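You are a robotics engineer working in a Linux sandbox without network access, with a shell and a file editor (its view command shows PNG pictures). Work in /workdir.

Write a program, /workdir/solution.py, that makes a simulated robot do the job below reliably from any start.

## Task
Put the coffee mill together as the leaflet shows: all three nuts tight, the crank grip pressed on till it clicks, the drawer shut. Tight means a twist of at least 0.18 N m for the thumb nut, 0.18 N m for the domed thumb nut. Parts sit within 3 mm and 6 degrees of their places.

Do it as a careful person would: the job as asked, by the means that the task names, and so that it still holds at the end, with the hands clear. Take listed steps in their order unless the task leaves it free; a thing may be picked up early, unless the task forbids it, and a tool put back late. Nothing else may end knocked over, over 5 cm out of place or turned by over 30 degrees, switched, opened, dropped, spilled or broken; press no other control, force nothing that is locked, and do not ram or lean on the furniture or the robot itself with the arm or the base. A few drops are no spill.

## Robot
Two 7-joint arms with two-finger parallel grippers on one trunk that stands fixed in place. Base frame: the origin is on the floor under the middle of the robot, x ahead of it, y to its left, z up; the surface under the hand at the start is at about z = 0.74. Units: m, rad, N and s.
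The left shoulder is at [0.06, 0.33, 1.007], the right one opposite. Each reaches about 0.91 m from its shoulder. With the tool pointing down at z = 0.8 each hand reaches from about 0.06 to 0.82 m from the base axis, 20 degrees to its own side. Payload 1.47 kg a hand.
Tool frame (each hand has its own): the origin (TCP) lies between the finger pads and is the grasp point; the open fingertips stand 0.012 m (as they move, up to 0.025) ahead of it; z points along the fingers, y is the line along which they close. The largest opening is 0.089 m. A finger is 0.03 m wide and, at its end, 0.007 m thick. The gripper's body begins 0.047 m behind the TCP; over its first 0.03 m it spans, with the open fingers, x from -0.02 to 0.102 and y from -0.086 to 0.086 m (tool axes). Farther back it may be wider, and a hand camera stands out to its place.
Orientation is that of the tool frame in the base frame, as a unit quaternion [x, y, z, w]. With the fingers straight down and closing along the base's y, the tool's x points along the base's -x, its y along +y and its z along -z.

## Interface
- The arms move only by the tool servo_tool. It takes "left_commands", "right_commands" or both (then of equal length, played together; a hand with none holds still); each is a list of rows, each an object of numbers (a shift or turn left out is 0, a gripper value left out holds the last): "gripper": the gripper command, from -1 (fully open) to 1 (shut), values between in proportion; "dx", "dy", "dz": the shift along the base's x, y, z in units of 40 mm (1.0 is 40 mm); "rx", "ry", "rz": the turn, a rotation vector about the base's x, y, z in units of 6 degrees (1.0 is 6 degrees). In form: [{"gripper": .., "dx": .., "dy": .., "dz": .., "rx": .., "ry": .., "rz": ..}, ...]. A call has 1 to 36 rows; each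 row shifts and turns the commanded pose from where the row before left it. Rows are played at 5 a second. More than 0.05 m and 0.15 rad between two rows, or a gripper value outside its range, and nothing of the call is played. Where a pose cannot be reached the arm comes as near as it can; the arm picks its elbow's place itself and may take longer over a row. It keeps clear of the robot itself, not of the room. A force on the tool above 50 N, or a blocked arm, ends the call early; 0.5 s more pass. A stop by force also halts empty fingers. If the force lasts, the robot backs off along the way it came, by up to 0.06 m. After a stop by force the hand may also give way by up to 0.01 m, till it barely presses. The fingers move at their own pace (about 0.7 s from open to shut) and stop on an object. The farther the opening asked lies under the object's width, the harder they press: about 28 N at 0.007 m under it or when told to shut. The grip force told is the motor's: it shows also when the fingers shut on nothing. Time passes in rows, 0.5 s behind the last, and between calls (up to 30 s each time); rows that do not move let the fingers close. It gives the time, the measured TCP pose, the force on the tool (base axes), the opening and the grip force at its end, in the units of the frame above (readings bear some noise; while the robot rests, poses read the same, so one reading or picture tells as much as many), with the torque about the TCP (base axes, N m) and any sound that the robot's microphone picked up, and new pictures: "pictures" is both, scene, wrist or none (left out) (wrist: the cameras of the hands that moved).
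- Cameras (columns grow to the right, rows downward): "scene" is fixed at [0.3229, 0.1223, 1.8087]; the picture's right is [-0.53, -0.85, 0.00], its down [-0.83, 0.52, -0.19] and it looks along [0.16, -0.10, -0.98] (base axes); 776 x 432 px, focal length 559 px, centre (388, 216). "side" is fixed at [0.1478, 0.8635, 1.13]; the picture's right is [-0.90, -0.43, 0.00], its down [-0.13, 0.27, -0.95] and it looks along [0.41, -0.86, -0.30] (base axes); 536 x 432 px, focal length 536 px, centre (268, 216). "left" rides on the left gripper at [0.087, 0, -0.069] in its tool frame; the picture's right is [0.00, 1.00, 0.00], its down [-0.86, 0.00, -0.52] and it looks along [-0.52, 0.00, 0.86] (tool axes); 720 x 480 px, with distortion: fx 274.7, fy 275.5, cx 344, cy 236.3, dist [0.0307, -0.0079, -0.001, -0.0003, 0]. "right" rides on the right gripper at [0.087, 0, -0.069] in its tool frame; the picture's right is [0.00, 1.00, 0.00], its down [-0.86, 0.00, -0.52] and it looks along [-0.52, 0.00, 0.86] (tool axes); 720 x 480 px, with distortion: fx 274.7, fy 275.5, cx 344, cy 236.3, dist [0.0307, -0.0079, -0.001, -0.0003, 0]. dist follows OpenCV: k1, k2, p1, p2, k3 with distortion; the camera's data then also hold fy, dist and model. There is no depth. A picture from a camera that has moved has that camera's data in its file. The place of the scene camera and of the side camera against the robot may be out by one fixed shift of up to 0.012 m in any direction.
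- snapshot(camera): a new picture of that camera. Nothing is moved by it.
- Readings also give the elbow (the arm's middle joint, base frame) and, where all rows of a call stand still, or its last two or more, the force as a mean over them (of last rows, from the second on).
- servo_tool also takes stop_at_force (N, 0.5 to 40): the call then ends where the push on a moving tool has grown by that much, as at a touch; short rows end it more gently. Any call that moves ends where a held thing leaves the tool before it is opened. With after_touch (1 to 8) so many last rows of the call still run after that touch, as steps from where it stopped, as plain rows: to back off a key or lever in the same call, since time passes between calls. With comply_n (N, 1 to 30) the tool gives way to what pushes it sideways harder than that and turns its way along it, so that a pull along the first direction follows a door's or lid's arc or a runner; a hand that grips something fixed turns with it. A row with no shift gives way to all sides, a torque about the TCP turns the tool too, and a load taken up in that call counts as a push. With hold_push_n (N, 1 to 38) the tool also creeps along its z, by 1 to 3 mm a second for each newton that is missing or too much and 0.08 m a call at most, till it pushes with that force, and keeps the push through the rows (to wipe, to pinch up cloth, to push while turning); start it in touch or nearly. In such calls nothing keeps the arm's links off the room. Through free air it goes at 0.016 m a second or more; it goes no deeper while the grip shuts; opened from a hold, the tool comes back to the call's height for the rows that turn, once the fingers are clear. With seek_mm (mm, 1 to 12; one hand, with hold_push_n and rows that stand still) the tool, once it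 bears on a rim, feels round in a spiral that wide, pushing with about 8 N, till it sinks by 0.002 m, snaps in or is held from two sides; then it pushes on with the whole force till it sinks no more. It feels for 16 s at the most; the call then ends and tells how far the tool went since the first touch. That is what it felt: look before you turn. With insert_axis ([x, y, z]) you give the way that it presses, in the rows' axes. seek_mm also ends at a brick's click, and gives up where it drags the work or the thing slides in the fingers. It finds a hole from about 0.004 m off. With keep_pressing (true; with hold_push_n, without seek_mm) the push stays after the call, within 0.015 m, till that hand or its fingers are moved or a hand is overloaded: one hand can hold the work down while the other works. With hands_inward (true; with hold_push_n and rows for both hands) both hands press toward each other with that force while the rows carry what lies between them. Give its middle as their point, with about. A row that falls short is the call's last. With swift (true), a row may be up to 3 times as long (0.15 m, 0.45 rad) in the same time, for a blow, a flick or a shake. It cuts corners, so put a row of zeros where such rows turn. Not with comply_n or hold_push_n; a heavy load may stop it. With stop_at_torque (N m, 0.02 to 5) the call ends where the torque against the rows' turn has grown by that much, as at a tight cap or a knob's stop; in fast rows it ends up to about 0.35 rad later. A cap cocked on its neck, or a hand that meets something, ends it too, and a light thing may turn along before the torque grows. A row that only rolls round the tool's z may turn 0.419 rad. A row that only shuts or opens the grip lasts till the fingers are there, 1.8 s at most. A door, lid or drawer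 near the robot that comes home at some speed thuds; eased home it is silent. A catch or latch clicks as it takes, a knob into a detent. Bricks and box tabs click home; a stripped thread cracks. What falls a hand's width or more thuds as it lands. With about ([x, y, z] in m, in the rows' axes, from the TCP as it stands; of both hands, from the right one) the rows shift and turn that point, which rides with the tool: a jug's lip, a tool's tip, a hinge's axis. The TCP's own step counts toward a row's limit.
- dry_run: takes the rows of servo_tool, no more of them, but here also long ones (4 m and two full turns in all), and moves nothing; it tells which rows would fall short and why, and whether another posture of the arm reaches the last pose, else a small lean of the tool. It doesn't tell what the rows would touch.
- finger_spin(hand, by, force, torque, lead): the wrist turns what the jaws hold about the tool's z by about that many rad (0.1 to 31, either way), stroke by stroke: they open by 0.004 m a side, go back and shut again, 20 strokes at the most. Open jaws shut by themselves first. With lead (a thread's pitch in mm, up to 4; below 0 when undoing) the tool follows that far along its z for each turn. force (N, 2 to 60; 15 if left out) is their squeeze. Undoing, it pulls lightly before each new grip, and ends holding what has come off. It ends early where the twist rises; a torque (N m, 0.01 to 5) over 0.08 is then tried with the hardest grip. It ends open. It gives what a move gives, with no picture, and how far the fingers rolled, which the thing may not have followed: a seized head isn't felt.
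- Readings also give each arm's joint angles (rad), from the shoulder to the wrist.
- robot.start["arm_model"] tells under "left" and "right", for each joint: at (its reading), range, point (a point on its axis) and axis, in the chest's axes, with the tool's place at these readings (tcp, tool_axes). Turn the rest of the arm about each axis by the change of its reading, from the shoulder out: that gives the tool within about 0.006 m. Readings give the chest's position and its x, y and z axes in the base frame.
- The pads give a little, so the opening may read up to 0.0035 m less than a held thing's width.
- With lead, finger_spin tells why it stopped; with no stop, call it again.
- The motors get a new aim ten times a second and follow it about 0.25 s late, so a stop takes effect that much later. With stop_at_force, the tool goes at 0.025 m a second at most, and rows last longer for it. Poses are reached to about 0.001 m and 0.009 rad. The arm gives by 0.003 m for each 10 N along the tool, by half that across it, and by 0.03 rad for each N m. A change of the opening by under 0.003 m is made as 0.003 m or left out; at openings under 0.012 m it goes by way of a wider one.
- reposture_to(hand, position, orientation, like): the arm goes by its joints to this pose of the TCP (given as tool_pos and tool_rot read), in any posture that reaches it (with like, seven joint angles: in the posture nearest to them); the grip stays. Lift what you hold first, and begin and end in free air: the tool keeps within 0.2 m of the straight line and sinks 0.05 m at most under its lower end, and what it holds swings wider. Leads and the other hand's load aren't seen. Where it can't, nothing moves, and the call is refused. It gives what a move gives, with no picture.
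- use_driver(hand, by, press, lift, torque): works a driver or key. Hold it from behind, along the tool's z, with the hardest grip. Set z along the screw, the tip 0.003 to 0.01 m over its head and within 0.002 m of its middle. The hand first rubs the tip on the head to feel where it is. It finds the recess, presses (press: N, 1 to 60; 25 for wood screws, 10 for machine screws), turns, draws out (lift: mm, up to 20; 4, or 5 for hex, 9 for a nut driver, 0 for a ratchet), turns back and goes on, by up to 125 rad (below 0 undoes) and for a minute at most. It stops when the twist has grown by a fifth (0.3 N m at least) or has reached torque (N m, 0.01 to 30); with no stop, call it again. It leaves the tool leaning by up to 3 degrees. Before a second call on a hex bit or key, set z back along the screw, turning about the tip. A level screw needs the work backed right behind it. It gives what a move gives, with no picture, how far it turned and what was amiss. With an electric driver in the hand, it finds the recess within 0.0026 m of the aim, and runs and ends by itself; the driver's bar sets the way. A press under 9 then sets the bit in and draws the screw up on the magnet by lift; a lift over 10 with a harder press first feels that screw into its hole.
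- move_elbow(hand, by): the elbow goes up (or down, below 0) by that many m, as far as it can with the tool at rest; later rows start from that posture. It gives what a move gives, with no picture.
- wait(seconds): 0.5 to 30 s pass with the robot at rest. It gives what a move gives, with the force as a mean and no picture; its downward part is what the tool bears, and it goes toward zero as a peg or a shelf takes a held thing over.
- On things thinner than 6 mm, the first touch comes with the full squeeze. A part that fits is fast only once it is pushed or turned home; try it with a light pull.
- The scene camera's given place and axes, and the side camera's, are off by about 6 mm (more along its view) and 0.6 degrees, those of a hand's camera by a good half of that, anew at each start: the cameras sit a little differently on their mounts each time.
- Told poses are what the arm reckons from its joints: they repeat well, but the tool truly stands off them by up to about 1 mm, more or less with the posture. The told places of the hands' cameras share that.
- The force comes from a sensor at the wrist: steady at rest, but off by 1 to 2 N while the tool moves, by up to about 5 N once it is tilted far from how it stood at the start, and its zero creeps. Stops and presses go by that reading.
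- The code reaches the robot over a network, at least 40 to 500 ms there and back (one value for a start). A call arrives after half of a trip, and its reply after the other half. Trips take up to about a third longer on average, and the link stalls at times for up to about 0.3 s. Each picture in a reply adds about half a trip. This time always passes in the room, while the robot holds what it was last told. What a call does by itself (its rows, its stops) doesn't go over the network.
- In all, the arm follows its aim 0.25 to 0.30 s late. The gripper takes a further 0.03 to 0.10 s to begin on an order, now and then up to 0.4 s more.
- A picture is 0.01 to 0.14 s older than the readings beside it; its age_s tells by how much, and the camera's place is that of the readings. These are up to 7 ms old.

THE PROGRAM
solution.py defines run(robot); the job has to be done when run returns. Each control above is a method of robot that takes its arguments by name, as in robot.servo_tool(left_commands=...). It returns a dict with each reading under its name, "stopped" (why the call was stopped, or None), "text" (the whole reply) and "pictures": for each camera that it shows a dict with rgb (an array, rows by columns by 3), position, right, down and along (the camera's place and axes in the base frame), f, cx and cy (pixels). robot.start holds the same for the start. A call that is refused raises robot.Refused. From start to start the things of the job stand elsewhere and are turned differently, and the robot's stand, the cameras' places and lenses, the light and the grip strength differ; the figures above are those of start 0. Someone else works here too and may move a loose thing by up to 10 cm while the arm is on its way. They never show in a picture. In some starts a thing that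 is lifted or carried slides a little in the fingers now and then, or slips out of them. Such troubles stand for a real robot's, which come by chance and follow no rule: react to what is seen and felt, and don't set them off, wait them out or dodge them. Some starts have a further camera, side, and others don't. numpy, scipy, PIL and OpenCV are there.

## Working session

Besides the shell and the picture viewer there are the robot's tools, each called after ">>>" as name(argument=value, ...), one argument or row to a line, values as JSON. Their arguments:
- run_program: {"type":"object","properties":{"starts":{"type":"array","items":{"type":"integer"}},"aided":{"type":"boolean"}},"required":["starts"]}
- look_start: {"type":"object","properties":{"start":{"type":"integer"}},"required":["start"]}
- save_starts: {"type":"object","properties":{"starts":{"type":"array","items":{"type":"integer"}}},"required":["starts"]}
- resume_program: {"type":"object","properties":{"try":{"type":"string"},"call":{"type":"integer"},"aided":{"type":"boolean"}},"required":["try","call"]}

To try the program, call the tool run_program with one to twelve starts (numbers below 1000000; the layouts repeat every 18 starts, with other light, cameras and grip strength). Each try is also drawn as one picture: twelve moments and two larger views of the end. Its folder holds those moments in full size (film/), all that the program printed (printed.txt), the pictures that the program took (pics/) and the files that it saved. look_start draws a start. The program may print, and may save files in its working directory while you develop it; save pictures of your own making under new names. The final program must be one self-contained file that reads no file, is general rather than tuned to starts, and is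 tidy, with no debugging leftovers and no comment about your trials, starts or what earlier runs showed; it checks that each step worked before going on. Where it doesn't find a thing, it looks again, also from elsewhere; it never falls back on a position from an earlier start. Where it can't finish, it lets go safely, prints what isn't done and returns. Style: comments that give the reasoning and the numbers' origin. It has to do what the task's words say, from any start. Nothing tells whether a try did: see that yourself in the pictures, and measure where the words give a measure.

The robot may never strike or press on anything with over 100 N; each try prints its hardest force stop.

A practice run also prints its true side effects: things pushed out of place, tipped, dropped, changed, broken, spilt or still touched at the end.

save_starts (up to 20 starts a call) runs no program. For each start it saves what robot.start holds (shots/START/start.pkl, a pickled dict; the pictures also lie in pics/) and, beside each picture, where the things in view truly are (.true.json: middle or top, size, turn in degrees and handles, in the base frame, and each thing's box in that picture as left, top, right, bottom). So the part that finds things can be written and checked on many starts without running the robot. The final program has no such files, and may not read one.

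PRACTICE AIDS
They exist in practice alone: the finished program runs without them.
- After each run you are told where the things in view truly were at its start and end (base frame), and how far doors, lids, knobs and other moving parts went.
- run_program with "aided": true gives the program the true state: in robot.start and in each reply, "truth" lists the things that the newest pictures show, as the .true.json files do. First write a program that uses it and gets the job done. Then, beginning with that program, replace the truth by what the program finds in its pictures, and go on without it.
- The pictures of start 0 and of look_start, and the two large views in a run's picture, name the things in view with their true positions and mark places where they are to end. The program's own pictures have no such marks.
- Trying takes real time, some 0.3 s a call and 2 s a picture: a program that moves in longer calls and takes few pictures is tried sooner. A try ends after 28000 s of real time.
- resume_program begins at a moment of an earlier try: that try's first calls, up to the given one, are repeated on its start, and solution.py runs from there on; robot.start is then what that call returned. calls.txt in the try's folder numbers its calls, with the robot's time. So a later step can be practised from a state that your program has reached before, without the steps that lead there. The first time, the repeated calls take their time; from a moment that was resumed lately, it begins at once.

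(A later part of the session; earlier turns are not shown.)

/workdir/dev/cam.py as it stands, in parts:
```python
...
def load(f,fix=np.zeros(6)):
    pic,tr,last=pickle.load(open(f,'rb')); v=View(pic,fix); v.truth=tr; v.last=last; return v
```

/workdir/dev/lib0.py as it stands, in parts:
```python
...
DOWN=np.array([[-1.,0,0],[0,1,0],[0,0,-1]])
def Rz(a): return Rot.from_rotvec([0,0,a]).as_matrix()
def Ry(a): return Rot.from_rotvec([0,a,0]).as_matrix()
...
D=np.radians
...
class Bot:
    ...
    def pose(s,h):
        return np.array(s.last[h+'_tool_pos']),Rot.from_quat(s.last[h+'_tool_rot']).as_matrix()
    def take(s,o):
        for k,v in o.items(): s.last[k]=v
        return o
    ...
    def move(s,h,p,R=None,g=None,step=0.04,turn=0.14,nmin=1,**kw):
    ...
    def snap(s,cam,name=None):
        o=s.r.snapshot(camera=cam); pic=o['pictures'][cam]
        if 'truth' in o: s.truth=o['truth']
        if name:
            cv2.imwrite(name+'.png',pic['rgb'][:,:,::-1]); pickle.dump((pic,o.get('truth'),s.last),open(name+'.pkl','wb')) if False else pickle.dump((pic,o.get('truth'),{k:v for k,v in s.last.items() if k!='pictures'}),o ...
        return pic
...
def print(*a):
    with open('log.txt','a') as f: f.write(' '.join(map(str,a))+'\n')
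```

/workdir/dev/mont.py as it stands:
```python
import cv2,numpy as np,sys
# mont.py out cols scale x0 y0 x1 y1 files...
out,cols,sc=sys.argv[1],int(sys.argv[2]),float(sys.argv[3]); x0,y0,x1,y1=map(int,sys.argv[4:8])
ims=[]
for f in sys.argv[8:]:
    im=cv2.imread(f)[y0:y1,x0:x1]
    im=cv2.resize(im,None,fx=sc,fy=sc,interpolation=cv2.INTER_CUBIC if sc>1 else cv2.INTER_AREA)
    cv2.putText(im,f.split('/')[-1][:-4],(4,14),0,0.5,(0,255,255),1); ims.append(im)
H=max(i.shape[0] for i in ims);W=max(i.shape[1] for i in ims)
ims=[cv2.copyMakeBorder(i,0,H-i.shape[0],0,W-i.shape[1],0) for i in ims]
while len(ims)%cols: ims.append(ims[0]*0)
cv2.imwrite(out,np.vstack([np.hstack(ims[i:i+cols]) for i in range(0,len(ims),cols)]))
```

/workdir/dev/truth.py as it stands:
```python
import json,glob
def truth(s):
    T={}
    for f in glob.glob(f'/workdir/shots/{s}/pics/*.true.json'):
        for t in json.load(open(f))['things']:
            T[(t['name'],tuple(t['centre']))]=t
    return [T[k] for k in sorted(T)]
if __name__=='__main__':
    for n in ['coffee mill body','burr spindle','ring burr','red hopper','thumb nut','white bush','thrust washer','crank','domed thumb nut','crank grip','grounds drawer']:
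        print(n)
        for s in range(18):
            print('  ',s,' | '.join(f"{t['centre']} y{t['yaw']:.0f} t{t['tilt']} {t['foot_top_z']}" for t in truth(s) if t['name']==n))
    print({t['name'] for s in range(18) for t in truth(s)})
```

View /workdir/view/m.png

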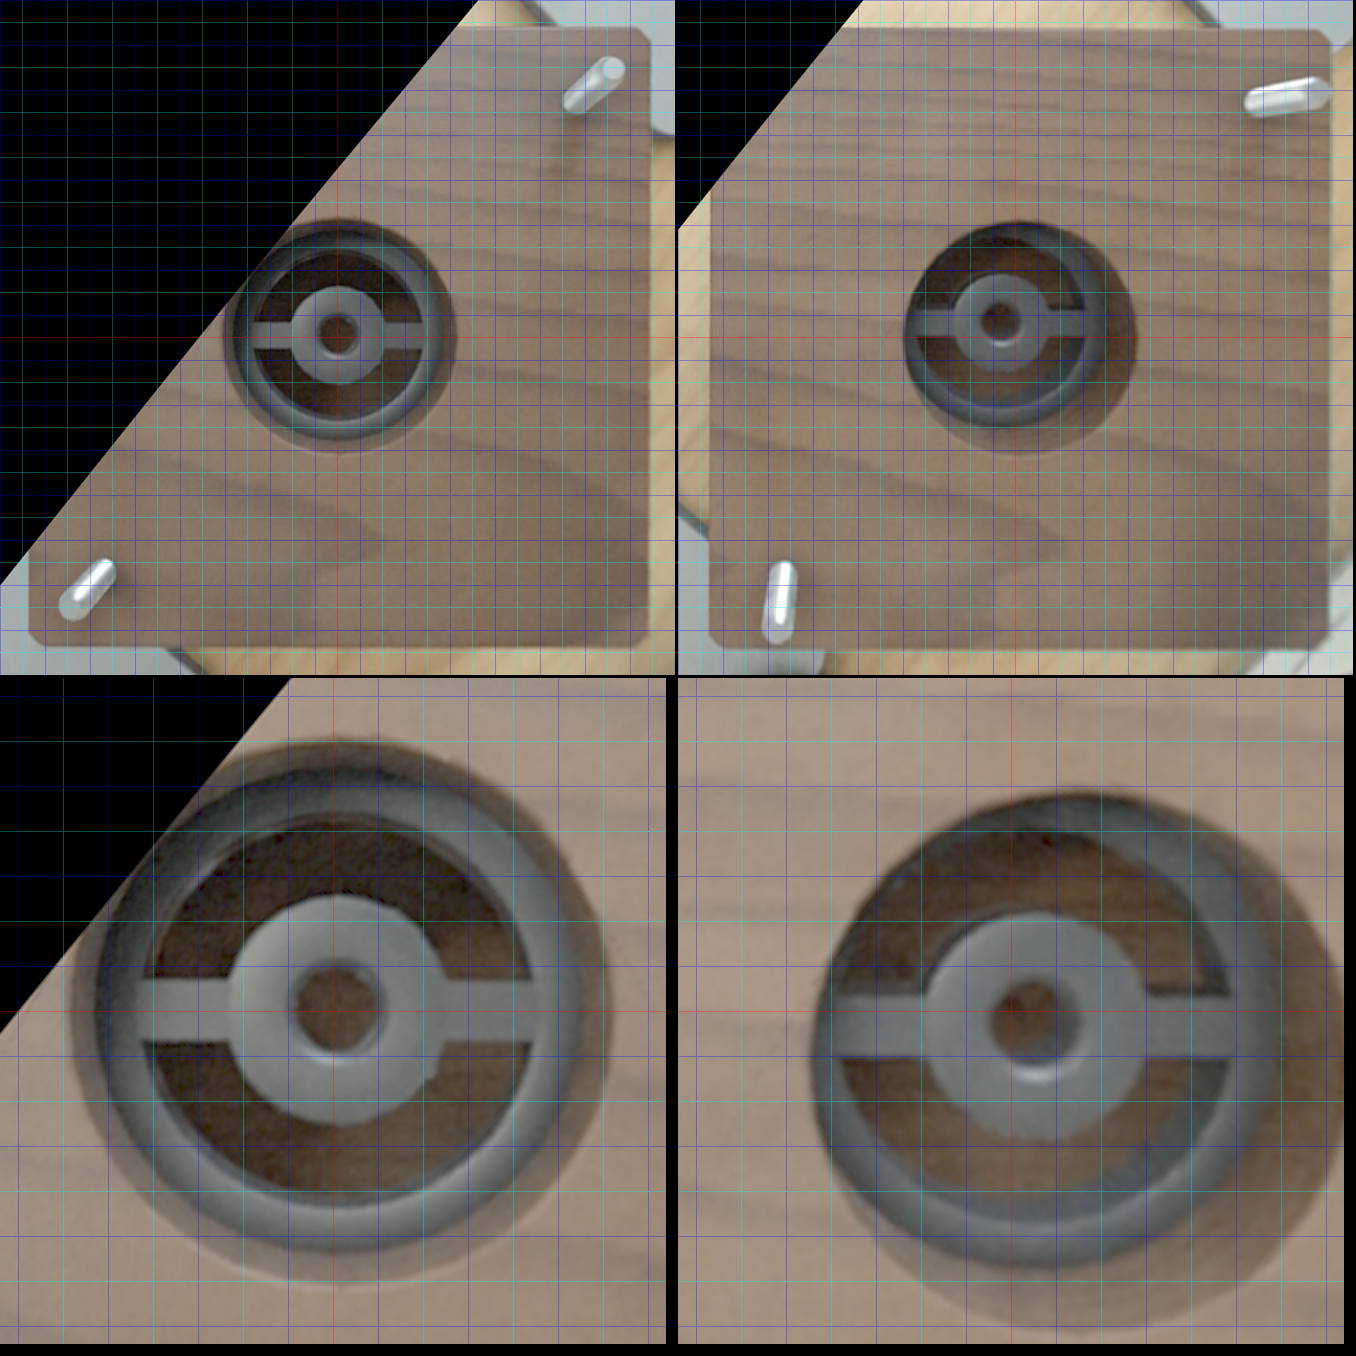

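```bash
cd /workdir/dev; cat > lay.py <<'E'
from truth import truth
import numpy as np,cv2,pickle,glob
ims=[]
for s in range(18):
    T=truth(s)
    for d in glob.glob(f'/workdir/runs/00[67]_start{s}'):
        T=T+pickle.load(open(d+'/truth.pkl','rb'))
    im=np.full((300,520,3),255,np.uint8); S=400
    P=lambda x,y:(int((0.7-y)*S),int((1.0-x)*S))
    for sy in(-.33,.33): cv2.circle(im,P(0.06,sy),int(0.715*S),(0,180,0),1)
    for t in T:
        a=np.radians(t['yaw']); ex=np.array([np.cos(a),np.sin(a)]); ey=np.array([-ex[1],ex[0]]); c=np.array(t['centre'][:2]); sx,sy=np.array(t['size'][:2])/2
        col=(0,0,200) if 'body' in t['name'] else (160,160,160) if 'board' in t['name'] or 'leaf' in t['name'] else (200,0,0)
        if sx<0.03 and abs(sx-sy)<1e-3: cv2.circle(im,P(*c),int(sx*S),col,1)
        else: cv2.polylines(im,[np.array([P(*(c+i*sx*ex+j*sy*ey)) for i,j in((1,1),(1,-1),(-1,-1),(-1,1))])],True,col,1)
        if 'body' in t['name'] or 'drawer' in t['name']: cv2.line(im,P(*c),P(*(c-ey*0.09)),col,1)
    for x in(0.3,0.4,0.5,0.6,0.7,0.8): cv2.putText(im,str(x),(0,P(x,0)[1]),0,0.35,(0,0,0))
    cv2.line(im,P(0.25,0),P(0.3,0),(0,0,0))
    cv2.putText(im,str(s),(30,20),0,0.6,(0,0,0)); ims.append(cv2.copyMakeBorder(im,0,1,0,1,0))
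cv2.imwrite('/workdir/view/m.png',np.vstack([np.hstack(ims[i:i+3]) for i in range(0,18,3)]))
E
python lay.py
```

```text
Traceback (most recent call last):
  File "/workdir/dev/lay.py", line 12, in <module>
    a=np.radians(t['yaw']); ex=np.array([np.cos(a),np.sin(a)]); ey=np.array([-ex[1],ex[0]]); c=np.array(t['centre'][:2]); sx,sy=np.array(t['size'][:2])/2
                 ~^^^^^^^
KeyError: 'yaw'
```

View /workdir/view/m.png

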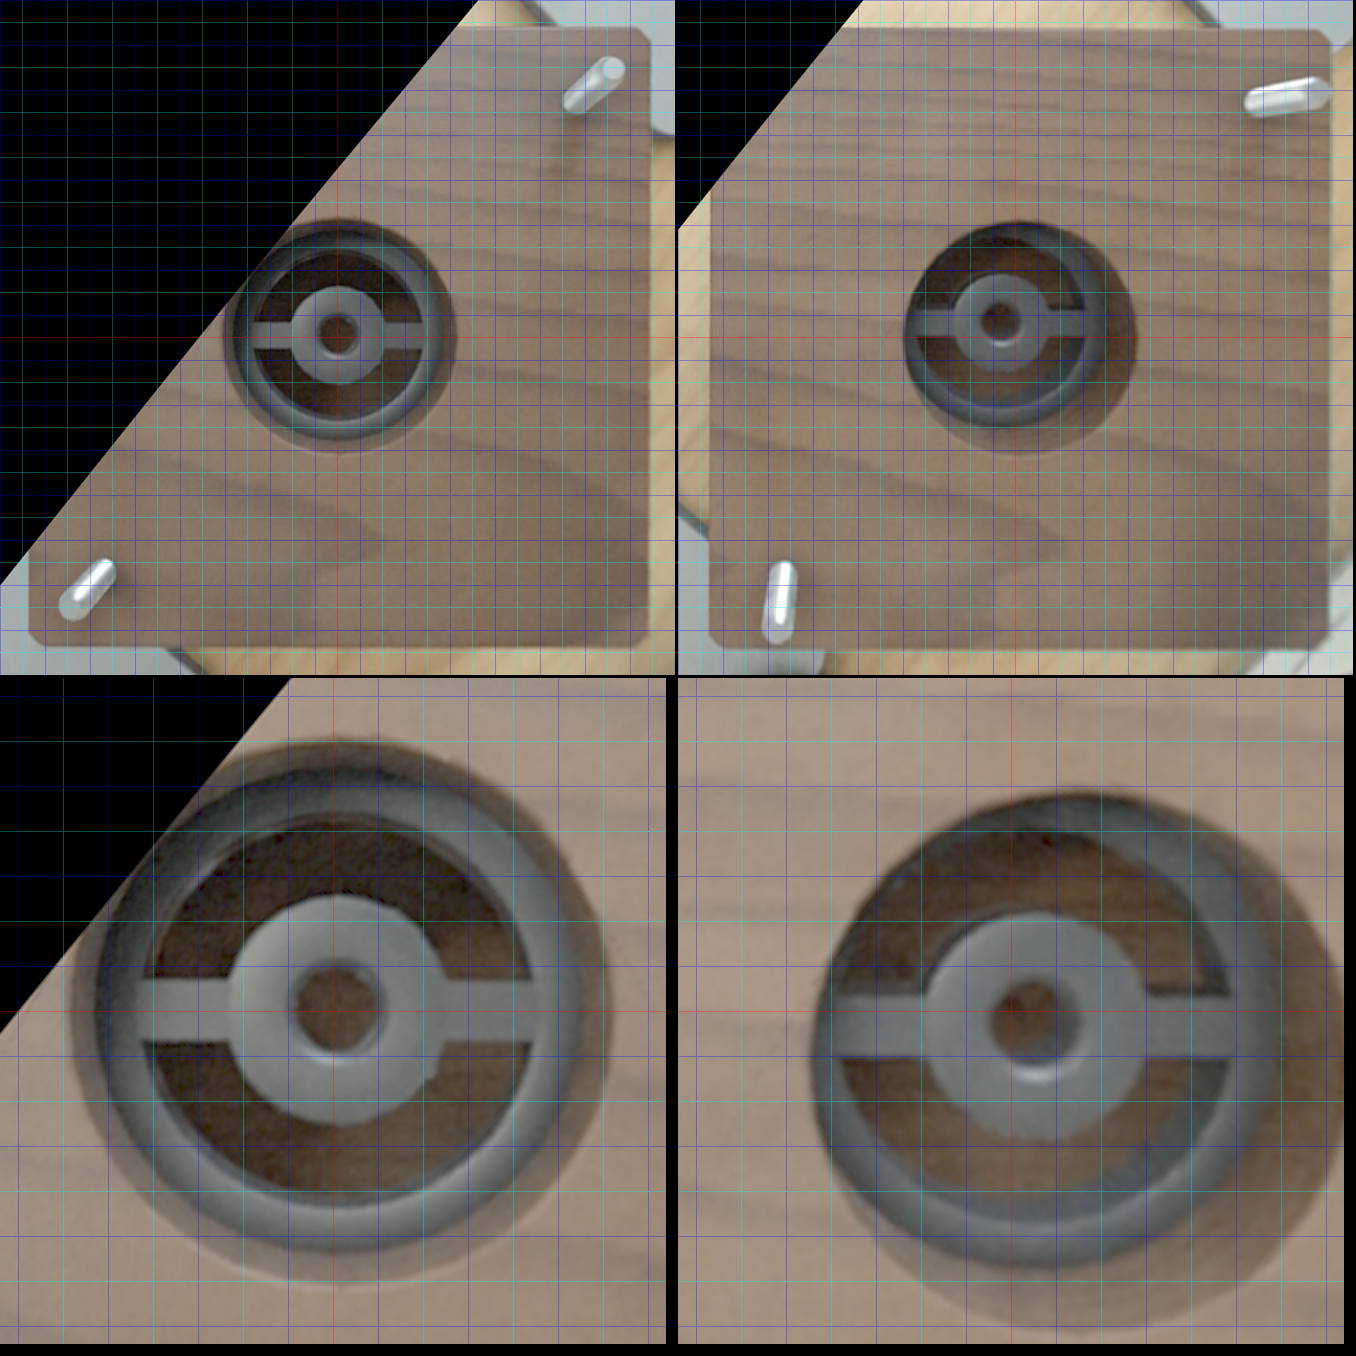

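```bash
cd /workdir/dev; sed -i "s/    for t in T:/    for t in [t for t in T if 'yaw' in t]:/" lay.py; python lay.py && echo ok
```

```text
ok
```

View /workdir/view/m.png

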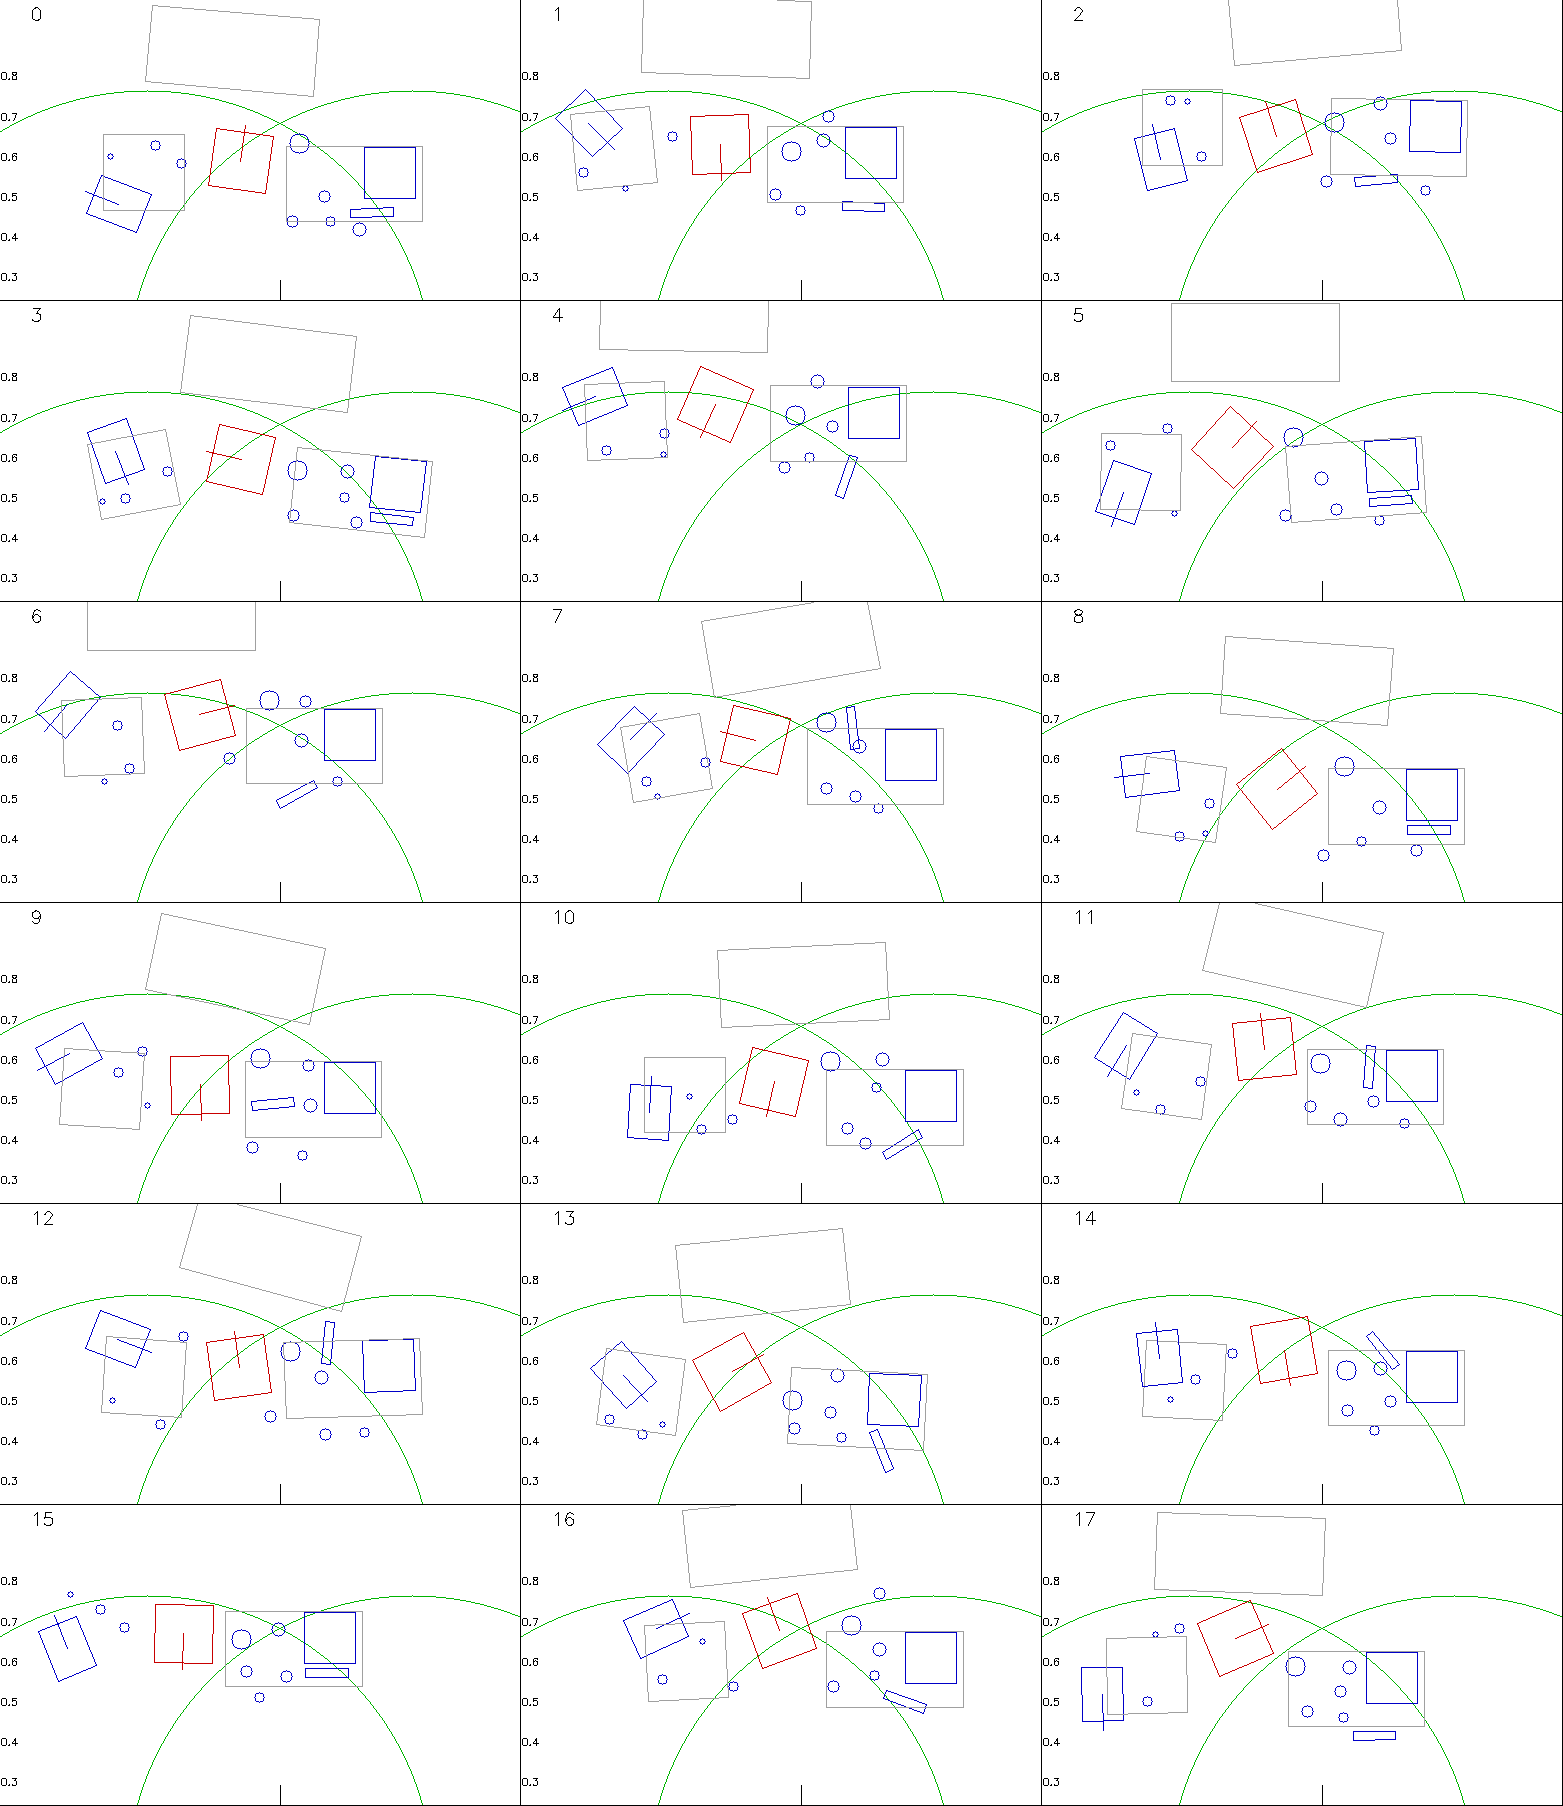

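```bash
cd /workdir/dev; cat > lib1.py <<'E'
def find(b,name,k=0):
    b.snap('scene')
    T=[t for t in b.truth if t['name']==name]
    if len(T)<=k:
        for h in('right','left'):
            b.snap(h); T=[t for t in b.truth if t['name']==name]
            if len(T)>k: break
    t=T[k]; print('truth',name,t['centre'],t.get('yaw'),t.get('tilt'),t['foot_top_z'])
    return np.array(t['centre']),D(t.get('yaw',0))
def say(o): print('   >',o['text'].replace('\n',' | ')[:0], {k:v for k,v in o.items() if k not in('text','pictures','truth','arm_model') and 'joint' not in k and 'chest' not in k and 'elbow' not in k})
def tail(o,h):
    print('   >',o['t'],o['stopped'],o[h+'_tool_pos'],'F',o[h+'_wrist_force'],'T',o[h+'_ft_torque'],'w',o[h+'_gripper_width'],o[h+'_gripper_force'],{k:v for k,v in o.items() if k not in('text','pictures','truth','t','stopped') and not k.startswith(('left_','right_','chest'))})
def G(w): return float(np.clip(1-w/0.0445,-1,1))
def grip(b,h,w,n=1):
    o=b.take(b.r.servo_tool(**{h+'_commands':[{'gripper':G(w)}]*n})); tail(o,h); return o
def rest(b,h,s=0.5):
    o=b.take(b.r.wait(seconds=s)); tail(o,h); return o
def tool(yaw,tilt=0): return Rz(yaw)@Ry(tilt)@DOWN
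def turnto(b,h,p,yaw,tilt=0,g=None):
    # yaw is unwrapped against the present one, by way of the arm's free side
    p0,R0=b.pose(h); y0=math.atan2(-R0[0,1],R0[1,1]); s=1 if h=='left' else -1
    def un(y): return s*((s*y+D(50))%(2*np.pi)-D(50))
    y0,y1=un(y0),un(yaw)
    if abs(y1-y0)>D(150): b.move(h,(p0+p)/2,tool((y0+y1)/2,tilt/2),g=g)
    return b.move(h,p,tool(y1,tilt),g=g)
def rel(b,h,d,**kw): return b.move(h,b.pose(h)[0]+np.array(d),**kw)
def press(b,h,n,rows=5,**kw):
    o=b.take(b.r.servo_tool(**{h+'_commands':[{}]*rows},hold_push_n=n,**kw)); tail(o,h); return o
def pics(b,name,cams=('left','right')):
    for c in cams: b.snap(c,name+'_'+c)
A=np.array
E
cat > e2.py <<'E'
def run(robot):
    b=Bot(robot)
    c,a=find(b,'coffee mill body')
    # closing line along one of the body's axes
    h='left'; u=A([np.cos(a),np.sin(a),0])
    yaw=a-D(90)
    p=c+u*0.045; p[2]=0.95
    turnto(b,h,p,yaw,g=G(0.066)); b.snap(h,'a0')
    p[2]=0.86; b.move(h,p); b.snap(h,'a1')
    p[2]=0.829; b.move(h,p,stop_at_force=5); b.snap(h,'a2')
    rest(b,h); grip(b,h,0.03); rest(b,h)
    rel(b,h,[0,0,0.015],step=0.005); rest(b,h); b.snap(h,'a3'); find(b,'coffee mill body')
    # opening toward the robot's left-front
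    turn=D(180)-a
    cn=A([0.53,0.12,0]); un=Rz(turn)@u; q=cn+un*0.045; q[2]=b.pose(h)[0][2]
    b.move(h,q,tool(yaw+turn),step=0.02); rest(b,h)
    rel(b,h,[0,0,-0.02],stop_at_force=8); rest(b,h); grip(b,h,0.066); rel(b,h,[0,0,0.15])
    find(b,'coffee mill body')
    turnto(b,h,A([0.42,0.35,1.0]),D(0))
E
cat lib0.py lib1.py e2.py > ../solution.py
```

```text
(no output)
```

>>> run_program(
  starts=[3],
  aided=true,
)

```text
start 3: the program ran to its end; ended at 26 s after 22 calls; force stops 0; side effects: none; picture: runs/009_start3/film.png
truly, at the start (base frame, m): coffee mill body middle [0.604, 0.097, 0.791], turned 167.0 degrees; burr spindle middle [0.464, -0.033, 0.808], turned -80.0 degrees; ring burr middle [0.577, -0.044, 0.76], turned 65.0 degrees; red hopper middle [0.541, -0.295, 0.772], turned -96.0 degrees; white bush middle [0.5, 0.443, 0.754], turned 64.0 degrees; thrust washer middle [0.575, -0.168, 0.752], turned -96.0 degrees; crank middle [0.454, -0.279, 0.764], turned -96.0 degrees; grounds drawer middle [0.625, 0.41, 0.772], turned -70.0 degrees; thumb nut middle [0.507, 0.385, 0.756], turned -12.0 degrees; thumb nut middle [0.575, 0.282, 0.756], turned -13.0 degrees; domed thumb nut middle [0.508, -0.16, 0.759], turned -100.0 degrees; crank grip middle [0.446, -0.192, 0.765], turned -10.0 degrees; grey drying board middle [0.522, -0.203, 0.748], turned -96.0 degrees
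truly, at the end (base frame, m): coffee mill body middle [0.532, 0.12, 0.791], turned 180.0 degrees; burr spindle middle [0.464, -0.033, 0.808], turned -80.0 degrees; ring burr middle [0.577, -0.044, 0.76], turned 65.0 degrees; red hopper middle [0.541, -0.295, 0.772], turned -96.0 degrees; white bush middle [0.5, 0.443, 0.754], turned 64.0 degrees; thrust washer middle [0.575, -0.168, 0.752], turned -96.0 degrees; crank middle [0.454, -0.279, 0.764], turned -96.0 degrees; grounds drawer middle [0.625, 0.41, 0.772], turned -70.0 degrees; thumb nut middle [0.507, 0.385, 0.756], turned -12.0 degrees; thumb nut middle [0.575, 0.282, 0.756], turned -13.0 degrees; domed thumb nut middle [0.508, -0.16, 0.759], turned -100.0 degrees; crank grip middle [0.446, -0.192, 0.765], turned -10.0 degrees; grey drying board middle [0.566, 0.366, 0.744], turned -79.0 degrees; grey drying board middle [0.522, -0.203, 0.748], turned -96.0 degrees
```

```bash
cd /workdir; cat $(ls -d runs/* | tail -1)/log.txt
```

```text
truth coffee mill body [0.604, 0.097, 0.791] 167.0 0 [0.74, 0.842]
left to [0.5602 0.1071 0.95  ] err [-0.3  0.2  1. ] [0.  0.  0.1] F [-0.1, 0.1, -0.3] T [-0.02, -0.02, 0.0] w 0.0659 t 3.5
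left to [0.5602 0.1071 0.86  ] err [ 0.6  0.4 -0.3] [0.  0.  0.1] F [-0.2, -0.3, 0.2] T [0.04, -0.05, -0.01] w 0.0659 t 4.7
left to [0.5602 0.1071 0.829 ] err [-0.1 -0.6  2. ] [-0.  -0.3 -0.1] F [-0.2, -0.7, 3.4] T [0.06, -0.13, 0.02] w 0.0664 t 6.7
   > 7.8 None [0.5599, 0.1065, 0.831] F [-0.4, -0.5, 3.6] T [0.05, -0.11, 0.01] w 0.0659 0.5 {}
   > 9.0 None [0.5593, 0.107, 0.8349] F [-5.9, 2.7, 11.6] T [-0.04, 0.01, 0.11] w 0.0468 27.8 {"left joints allow a turn about the tool's z of": [1.745, -5.061]}
   > 10.0 None [0.5593, 0.1071, 0.835] F [-6.2, 2.6, 9.7] T [-0.06, -0.73, 0.14] w 0.0468 28.1 {}
left to [0.5593 0.1071 0.85  ] err [-0.5 -0.6 -9.1] [ 0.5  1.2 -0.3] F [0.5, -0.3, -8.3] T [0.14, 0.39, 0.0] w 0.0468 t 11.4
   > 12.4 None [0.5592, 0.1064, 0.8441] F [-0.2, -0.2, -8.2] T [0.11, 0.33, -0.01] w 0.0468 27.5 {}
truth coffee mill body [0.604, 0.097, 0.799] 166.0 1 [0.748, 0.851]
left to [0.485  0.12   0.8441] err [ 0.5  0.2 -0.1] [-0.2  0.   0. ] F [-0.1, -0.1, -8.6] T [0.05, 0.36, 0.0] w 0.0468 t 15.1
   > 16.1 None [0.4855, 0.1203, 0.8439] F [0.0, -0.1, -8.6] T [0.05, 0.37, 0.0] w 0.0468 28.6 {}
stopped stopped in row 1 (left hand): the force on the tool changed by as much as was asked; the commanded pose now lies on the row's line, as far along as the tool got
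left to [0.4855 0.1203 0.8239] err [ 0.8 -0.3 11.1] [ 0.2 -0.3  0.2] F [0.0, 0.3, -6.1] T [-0.02, 0.37, 0.0] w 0.0468 t 17.6
   > 18.6 None [0.4863, 0.12, 0.835] F [0.5, 0.5, -6.2] T [-0.03, 0.35, 0.02] w 0.0468 28.1 {}
   > 20.4 None [0.4854, 0.1205, 0.8342] F [-0.2, 0.0, 0.1] T [0.0, -0.02, -0.01] w 0.0664 0.1 {"left joints allow a turn about the tool's z of": [1.92, -4.887]}
left to [0.4854 0.1205 0.9842] err [-0.3  0.6  0.6] [0. 0. 0.] F [0.2, -0.2, -0.4] T [0.02, 0.03, 0.0] w 0.0664 t 21.7
truth coffee mill body [0.532, 0.12, 0.791] 180.0 0 [0.74, 0.842]
left to [0.42 0.35 1.  ] err [ 1.9 -0.5  0.6] [-0.1  0.1 -0.1] F [-0.1, 0.0, 0.2] T [-0.01, -0.03, 0.0] w 0.0664 t 25.6
```

```bash
cd /workdir/dev; cat > e2.py <<'E'
def run(robot):
    b=Bot(robot); h='right'
    c,a=find(b,'coffee mill body'); s,_=find(b,'burr spindle')
    yaw=D(-20)
    turnto(b,h,A([s[0],s[1],0.93]),yaw,g=G(0.04)); b.snap(h,'a0')
    b.move(h,A([s[0],s[1],0.833]),step=0.02); b.snap(h,'a1'); grip(b,h,0); b.snap(h,'a2')
    b.move(h,A([s[0],s[1],0.95])); rest(b,h); b.snap(h,'a3')
    b.move(h,A([c[0],c[1],0.95])); b.move(h,A([c[0],c[1],0.90])); b.snap(h,'a4'); rest(b,h)
    o=b.move(h,A([c[0],c[1],0.875]),stop_at_force=4); rest(b,h); b.snap(h,'a5')
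    o=press(b,h,8,seek_mm=4); print(o['text']); find(b,'burr spindle')
    grip(b,h,0.04); rel(b,h,[0,0,0.1]); find(b,'burr spindle'); b.snap(h,'a6')
    # ring
    s,_=find(b,'ring burr')
    b.move(h,A([s[0],s[1],0.98]),g=G(0.07)); b.move(h,A([s[0],s[1],0.80])); b.snap(h,'b0')
    b.move(h,A([s[0],s[1],0.785]),step=0.02); grip(b,h,0.03); b.snap(h,'b1')
    b.move(h,A([s[0],s[1],0.98])); rest(b,h)
    b.move(h,A([c[0],c[1],0.98])); b.snap(h,'b2')
    b.move(h,A([c[0],c[1],0.90]),stop_at_force=4); b.snap(h,'b3')
    b.move(h,A([c[0],c[1],0.845]),stop_at_force=4); b.snap(h,'b4'); rest(b,h)
    find(b,'ring burr')
E
cat lib0.py lib1.py e2.py > ../solution.py; cat ../runs/009_start3/calls.txt | tail -3
```

```text
20 21.7 s servo_tool
21 21.8 s snapshot
22 25.6 s servo_tool
```

>>> resume_program(
  try="009_start3",
  call=22,
  aided=true,
)

```text
start 3: the program ran to its end; ended at 80 s after 41 calls; force stops 0; side effects: cm spindle is still touched; cm burr is still touched; picture: runs/010_start3/film.png
truly, at the start (base frame, m): coffee mill body middle [0.604, 0.097, 0.791], turned 167.0 degrees; burr spindle middle [0.464, -0.033, 0.808], turned -80.0 degrees; ring burr middle [0.577, -0.044, 0.76], turned 65.0 degrees; red hopper middle [0.541, -0.295, 0.772], turned -96.0 degrees; white bush middle [0.5, 0.443, 0.754], turned 64.0 degrees; thrust washer middle [0.575, -0.168, 0.752], turned -96.0 degrees; crank middle [0.454, -0.279, 0.764], turned -96.0 degrees; grounds drawer middle [0.625, 0.41, 0.772], turned -70.0 degrees; thumb nut middle [0.507, 0.385, 0.756], turned -12.0 degrees; thumb nut middle [0.575, 0.282, 0.756], turned -13.0 degrees; domed thumb nut middle [0.508, -0.16, 0.759], turned -100.0 degrees; crank grip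 middle [0.446, -0.192, 0.765], turned -10.0 degrees; grey drying board middle [0.522, -0.203, 0.748], turned -96.0 degrees
truly, at the end (base frame, m): coffee mill body middle [0.532, 0.119, 0.791], turned 180.0 degrees; burr spindle middle [0.531, 0.118, 0.864], turned -63.0 degrees; ring burr middle [0.532, 0.12, 0.852], turned 65.0 degrees; red hopper middle [0.541, -0.295, 0.772], turned -96.0 degrees; white bush middle [0.5, 0.443, 0.754], turned 64.0 degrees; thrust washer middle [0.575, -0.168, 0.752], turned -96.0 degrees; crank middle [0.454, -0.279, 0.764], turned -96.0 degrees; grounds drawer middle [0.625, 0.41, 0.772], turned -70.0 degrees; thumb nut middle [0.507, 0.385, 0.756], turned -12.0 degrees; thumb nut middle [0.575, 0.282, 0.756], turned -13.0 degrees; domed thumb nut middle [0.508, -0.16, 0.759], turned -100.0 degrees; crank grip middle [0.446, -0.192, 0.765], turned -10.0 degrees; grey drying board middle [0.566, 0.366, 0.744], turned -79.0 degrees; coffee mill leaflet middle [0.842, 0.028, 0.873], turned -97.0 degrees; grey drying board middle [0.522, -0.203, 0.748], turned -96.0 degrees
```

```bash
cd /workdir; d=$(ls -d runs/* | tail -1); cat $d/log.txt | cut -c1-900; python dev/mont.py view/m.png 3 0.7 0 0 720 480 $d/{a1,a3,a4,a5,a6,b1,b2,b3,b4}.png
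```

```text
truth coffee mill body [0.532, 0.12, 0.791] 180.0 0 [0.74, 0.842]
truth burr spindle [0.464, -0.033, 0.808] -80.0 0 [0.748, 0.867]
right to [ 0.464 -0.033  0.93 ] err [ 0.3 -0.1  0.7] [0.1 0.1 0.2] F [-0.1, -0.3, -0.1] T [0.04, -0.02, 0.0] w 0.0396 t 28.7
right to [ 0.464 -0.033  0.833] err [-0.6  0.4  0.2] [0.  0.1 0. ] F [0.2, 0.1, 0.3] T [-0.02, 0.02, -0.01] w 0.0396 t 30.5
   > 32.5 None [0.4634, -0.0324, 0.8334] F [-0.5, -0.2, 2.5] T [-0.03, 0.04, 0.0] w 0.0092 28.0 {"right joints allow a turn about the tool's z of": [5.934, -0.873]}
right to [ 0.464 -0.033  0.95 ] err [ 0.3 -1.1 -1.2] [0. 0. 0.] F [0.1, 0.1, -1.4] T [-0.04, 0.01, -0.01] w 0.0092 t 34.0
   > 35.0 None [0.4643, -0.0332, 0.9491] F [-0.1, 0.2, -1.2] T [-0.05, -0.03, -0.01] w 0.0092 28.9 {}
right to [0.532 0.12  0.95 ] err [ 0.1 -0.9  0.4] [-0.1  0.  -0.1] F [0.1, -0.2, -1.4] T [0.01, 0.0, -0.01] w 0.0092 t 36.7
right to [0.532 0.12  0.9  ] err [-0.3  0.5 -0.1] [ 0.1 -0.1 -0. ] F [0.1, -0.2, -0.8] T [0.01, 0.01, -0.01] w 0.0092 t 37.7
   > 38.8 None [0.5319, 0.1204, 0.9] F [0.1, -0.2, -1.2] T [0.02, 0.0, 0.0] w 0.0092 27.8 {}
stopped stopped in row 1 (right hand): the force on the tool changed by as much as was asked; the commanded pose now lies on the row's line, as far along as the tool got
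right to [0.532 0.12  0.875] err [-0.1  0.9 14.3] [ 0.1 -0.1 -0. ] F [0.4, 0.1, 0.1] T [0.0, 0.01, 0.01] w 0.0092 t 40.2
   > 41.3 None [0.5319, 0.1209, 0.8893] F [0.4, 0.2, -0.1] T [-0.01, 0.02, 0.01] w 0.0092 27.8 {}
   > 58.6 None [0.5292, 0.1191, 0.8885] F [-0.3, -1.1, 5.7] T [-0.03, 0.1, 0.01] w 0.0092 27.8 {"right joints allow a turn about the tool's z of": [5.585, -1.047], 'the right tool went since the first touch': [-0.0029, -0.0017, -0.0008]}
t: 58.6
left_tool_pos: [0.4216, 0.3492, 1.0006]
left_tool_rot: [0.001, 1.0, -0.001, -0.001]
left_wrist_force: [0.0, 0.1, 0.0]
left_mean force: [-0.07, -0.1, 0.1]
left_ft_torque: [-0.02, 0.0, -0.01]
left_gripper_width: 0.0664
left_gripper_force: 0.1
left_joint angles: [0.78, -0.52, -0.7, 2.309, -0.34, 1.267, -2.887]
left_elbow: [0.005, 0.4322, 1.2809]
right_tool_pos: [0.5292, 0.1191, 0.8885]
right_tool_rot: [0.187, 0.982, 0.002, 0.001]
right_wrist_force: [-0.3, -1.1, 5.7]
right_mean force: [0.07, -0.55, 6.6]
right_ft_torque: [-0.03, 0.1, 0.01]
right_gripper_width: 0.0092
right_gripper_force: 27.8
right_joint angles: [1.028, 0.726, -0.398, 1.283, 0.283, 1.18, -2.15]
right_elbow: [0.196, -0.1429, 1.1941]
right joints allow a turn about the tool's z of: [5.585, -1.047]
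the right tool went since the first touch: [-0.0029, -0.0017, -0.0008]
chest position: [-0.0002, -0.0001, 1.0069]
chest axes: [[1.0, 0.0, 0.0001], [0.0, 1.0, 0.0], [-0.0001, 0.0, 1.0]]
truth burr spindle [0.53, 0.119, 0.864] -63.0 1 [0.804, 0.924]
   > 60.3 None [0.5292, 0.1189, 0.8885] F [0.1, -0.4, -0.1] T [0.04, 0.02, -0.01] w 0.0392 0.1 {"right joints allow a turn about the tool's z of": [5.585, -1.047]}
right to [0.5292 0.1189 0.9885] err [-2.   0.  -5.8] [-0.1  0.1  0.7] F [-0.1, -0.4, 0.3] T [0.04, -0.01, 0.0] w 0.0392 t 61.6
truth burr spindle [0.531, 0.118, 0.864] -63.0 0 [0.804, 0.923]
truth ring burr [0.577, -0.044, 0.76] 65.0 0 [0.748, 0.772]
right to [ 0.577 -0.044  0.98 ] err [ 1.2 -1.   0.2] [ 0.   0.  -0.1] F [0.2, -0.3, -0.1] T [0.03, 0.03, -0.01] w 0.0704 t 63.6
right to [ 0.577 -0.044  0.8  ] err [0.5 1.1 0.3] [0. 0. 0.] F [0.6, 0.2, 0.2] T [-0.04, 0.06, -0.01] w 0.0704 t 65.2
right to [ 0.577 -0.044  0.785] err [-1.1 -0.4  0.5] [-0.  -0.   0.1] F [-0.1, 0.0, 0.0] T [-0.01, -0.03, 0.0] w 0.0704 t 66.0
   > 67.2 None [0.5758, -0.0444, 0.7856] F [-0.5, 0.0, 0.8] T [0.04, 0.0, 0.0] w 0.0504 27.6 {"right joints allow a turn about the tool's z of": [5.934, -1.222]}
right to [ 0.577 -0.044  0.98 ] err [-0.6  0.5 -1.6] [0. 0. 0.] F [0.4, -0.4, -1.1] T [0.05, 0.05, 0.0] w 0.0504 t 69.7
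   > 70.7 None [0.5765, -0.0435, 0.9786] F [0.4, -0.4, -0.8] T [0.06, 0.05, 0.0] w 0.0504 28.3 {}
right to [0.532 0.12  0.98 ] err [ 0.8 -0.5  0.2] [-0.1 -0.1 -0.1] F [0.3, -0.4, -0.9] T [0.03, 0.01, 0.0] w 0.0504 t 72.3
right to [0.532 0.12  0.9  ] err [-0.2  0.7  0.5] [0.1 0.1 0.1] F [0.3, -0.2, -0.9] T [0.02, 0.03, -0.01] w 0.0504 t 77.0
stopped stopped in row 2 (right hand): the force on the tool changed by as much as was asked; the commanded pose now lies on the row's line, as far along as the tool got
right to [0.532 0.12  0.845] err [ 0.3 -0.2 32.1] [ 0.1 -0.2  0.1] F [-0.1, -0.3, 0.4] T [0.03, 0.01, -0.01] w 0.0504 t 79.1
   > 80.2 None [0.5318, 0.12, 0.877] F [-0.1, -0.4, 0.1] T [0.05, 0.01, -0.01] w 0.0504 28.0 {}
truth ring burr [0.532, 0.12, 0.852] 65.0 0 [0.84, 0.864]
```

View /workdir/view/m.png

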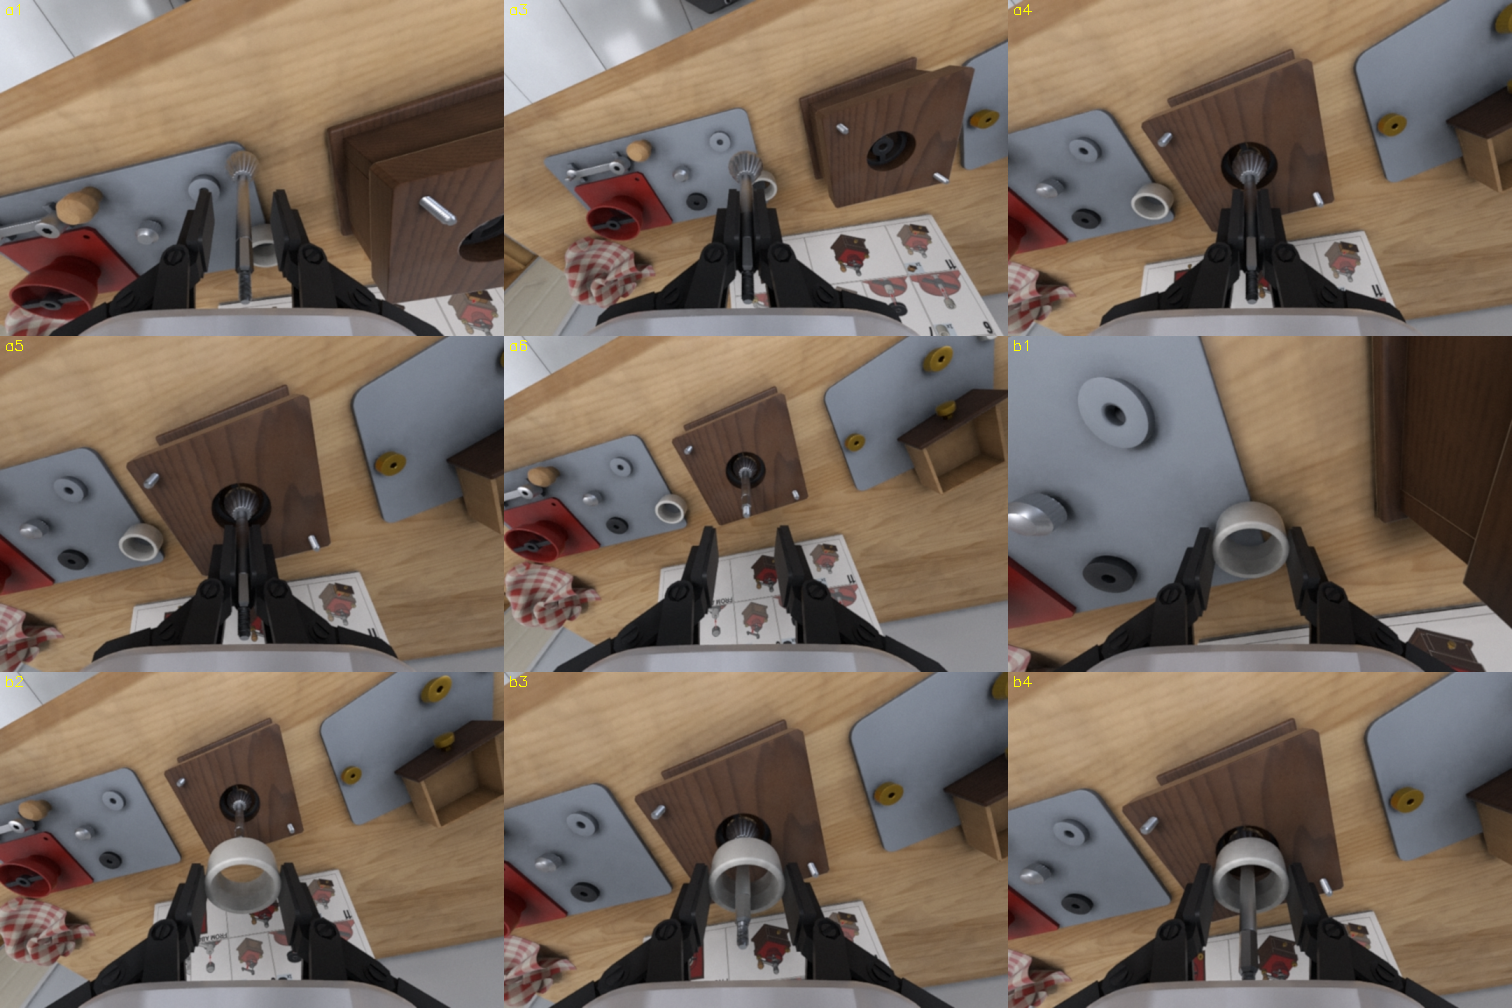

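```bash
cd /workdir/dev; tail -2 ../runs/010_start3/calls.txt; cat > e2.py <<'E'
def run(robot):
    b=Bot(robot); h='right'
    c=A([0.532,0.12,0])
    grip(b,h,0.06); rel(b,h,[0,0,0.1]); find(b,'ring burr'); b.snap(h,'a0')
    s,a=find(b,'red hopper')
    # closing line across the bridge
    yaw=a
    turnto(b,h,A([s[0],s[1],0.95]),yaw,g=G(0.036)); b.snap(h,'a1')
    b.move(h,A([s[0],s[1],0.84])); b.snap(h,'a2')
    b.move(h,A([s[0],s[1],0.81]),stop_at_force=4); grip(b,h,0); b.snap(h,'a3')
    b.move(h,A([s[0],s[1],1.02])); rest(b,h); b.snap(h,'a4')
    turnto(b,h,A([c[0],c[1],1.02]),D(-180)); b.snap(h,'a5'); find(b,'red hopper'); find(b,'burr spindle')
    b.move(h,A([c[0],c[1],0.96])); b.snap(h,'a6')
    b.move(h,A([c[0],c[1],0.91]),stop_at_force=4); rest(b,h); b.snap(h,'a7'); find(b,'red hopper')
    b.move(h,A([c[0],c[1],0.88]),stop_at_force=4); rest(b,h); b.snap(h,'a8'); find(b,'red hopper')
E
cat lib0.py lib1.py e2.py > ../solution.py
```

```text
62 80.2 s wait
63 80.3 s snapshot
```

>>> resume_program(
  try="010_start3",
  call=63,
  aided=true,
)

```text
start 3: the program ran to its end; ended at 104 s after 29 calls; force stops 0; side effects: cm hopper is still touched; picture: runs/011_start3/film.png
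truly, at the start (base frame, m): coffee mill body middle [0.604, 0.097, 0.791], turned 167.0 degrees; burr spindle middle [0.464, -0.033, 0.808], turned -80.0 degrees; ring burr middle [0.577, -0.044, 0.76], turned 65.0 degrees; red hopper middle [0.541, -0.295, 0.772], turned -96.0 degrees; white bush middle [0.5, 0.443, 0.754], turned 64.0 degrees; thrust washer middle [0.575, -0.168, 0.752], turned -96.0 degrees; crank middle [0.454, -0.279, 0.764], turned -96.0 degrees; grounds drawer middle [0.625, 0.41, 0.772], turned -70.0 degrees; thumb nut middle [0.507, 0.385, 0.756], turned -12.0 degrees; thumb nut middle [0.575, 0.282, 0.756], turned -13.0 degrees; domed thumb nut middle [0.508, -0.16, 0.759], turned -100.0 degrees; crank grip middle [0.446, -0.192, 0.765], turned -10.0 degrees; grey drying board middle [0.522, -0.203, 0.748], turned -96.0 degrees
truly, at the end (base frame, m): coffee mill body middle [0.532, 0.119, 0.791], turned 180.0 degrees; burr spindle middle [0.531, 0.119, 0.864], turned -63.0 degrees; ring burr middle [0.531, 0.119, 0.824], turned 64.0 degrees; red hopper middle [0.532, 0.12, 0.85], turned 180.0 degrees; white bush middle [0.5, 0.443, 0.754], turned 64.0 degrees; thrust washer middle [0.575, -0.168, 0.752], turned -96.0 degrees; crank middle [0.454, -0.279, 0.764], turned -96.0 degrees; grounds drawer middle [0.625, 0.41, 0.772], turned -70.0 degrees; thumb nut middle [0.507, 0.385, 0.756], turned -12.0 degrees; thumb nut middle [0.575, 0.282, 0.756], turned -13.0 degrees; domed thumb nut middle [0.508, -0.16, 0.759], turned -100.0 degrees; crank grip middle [0.446, -0.192, 0.765], turned -10.0 degrees; grey drying board middle [0.566, 0.366, 0.744], turned -79.0 degrees; coffee mill leaflet middle [0.842, 0.028, 0.873], turned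 -97.0 degrees; grey drying board middle [0.522, -0.203, 0.748], turned -96.0 degrees
```

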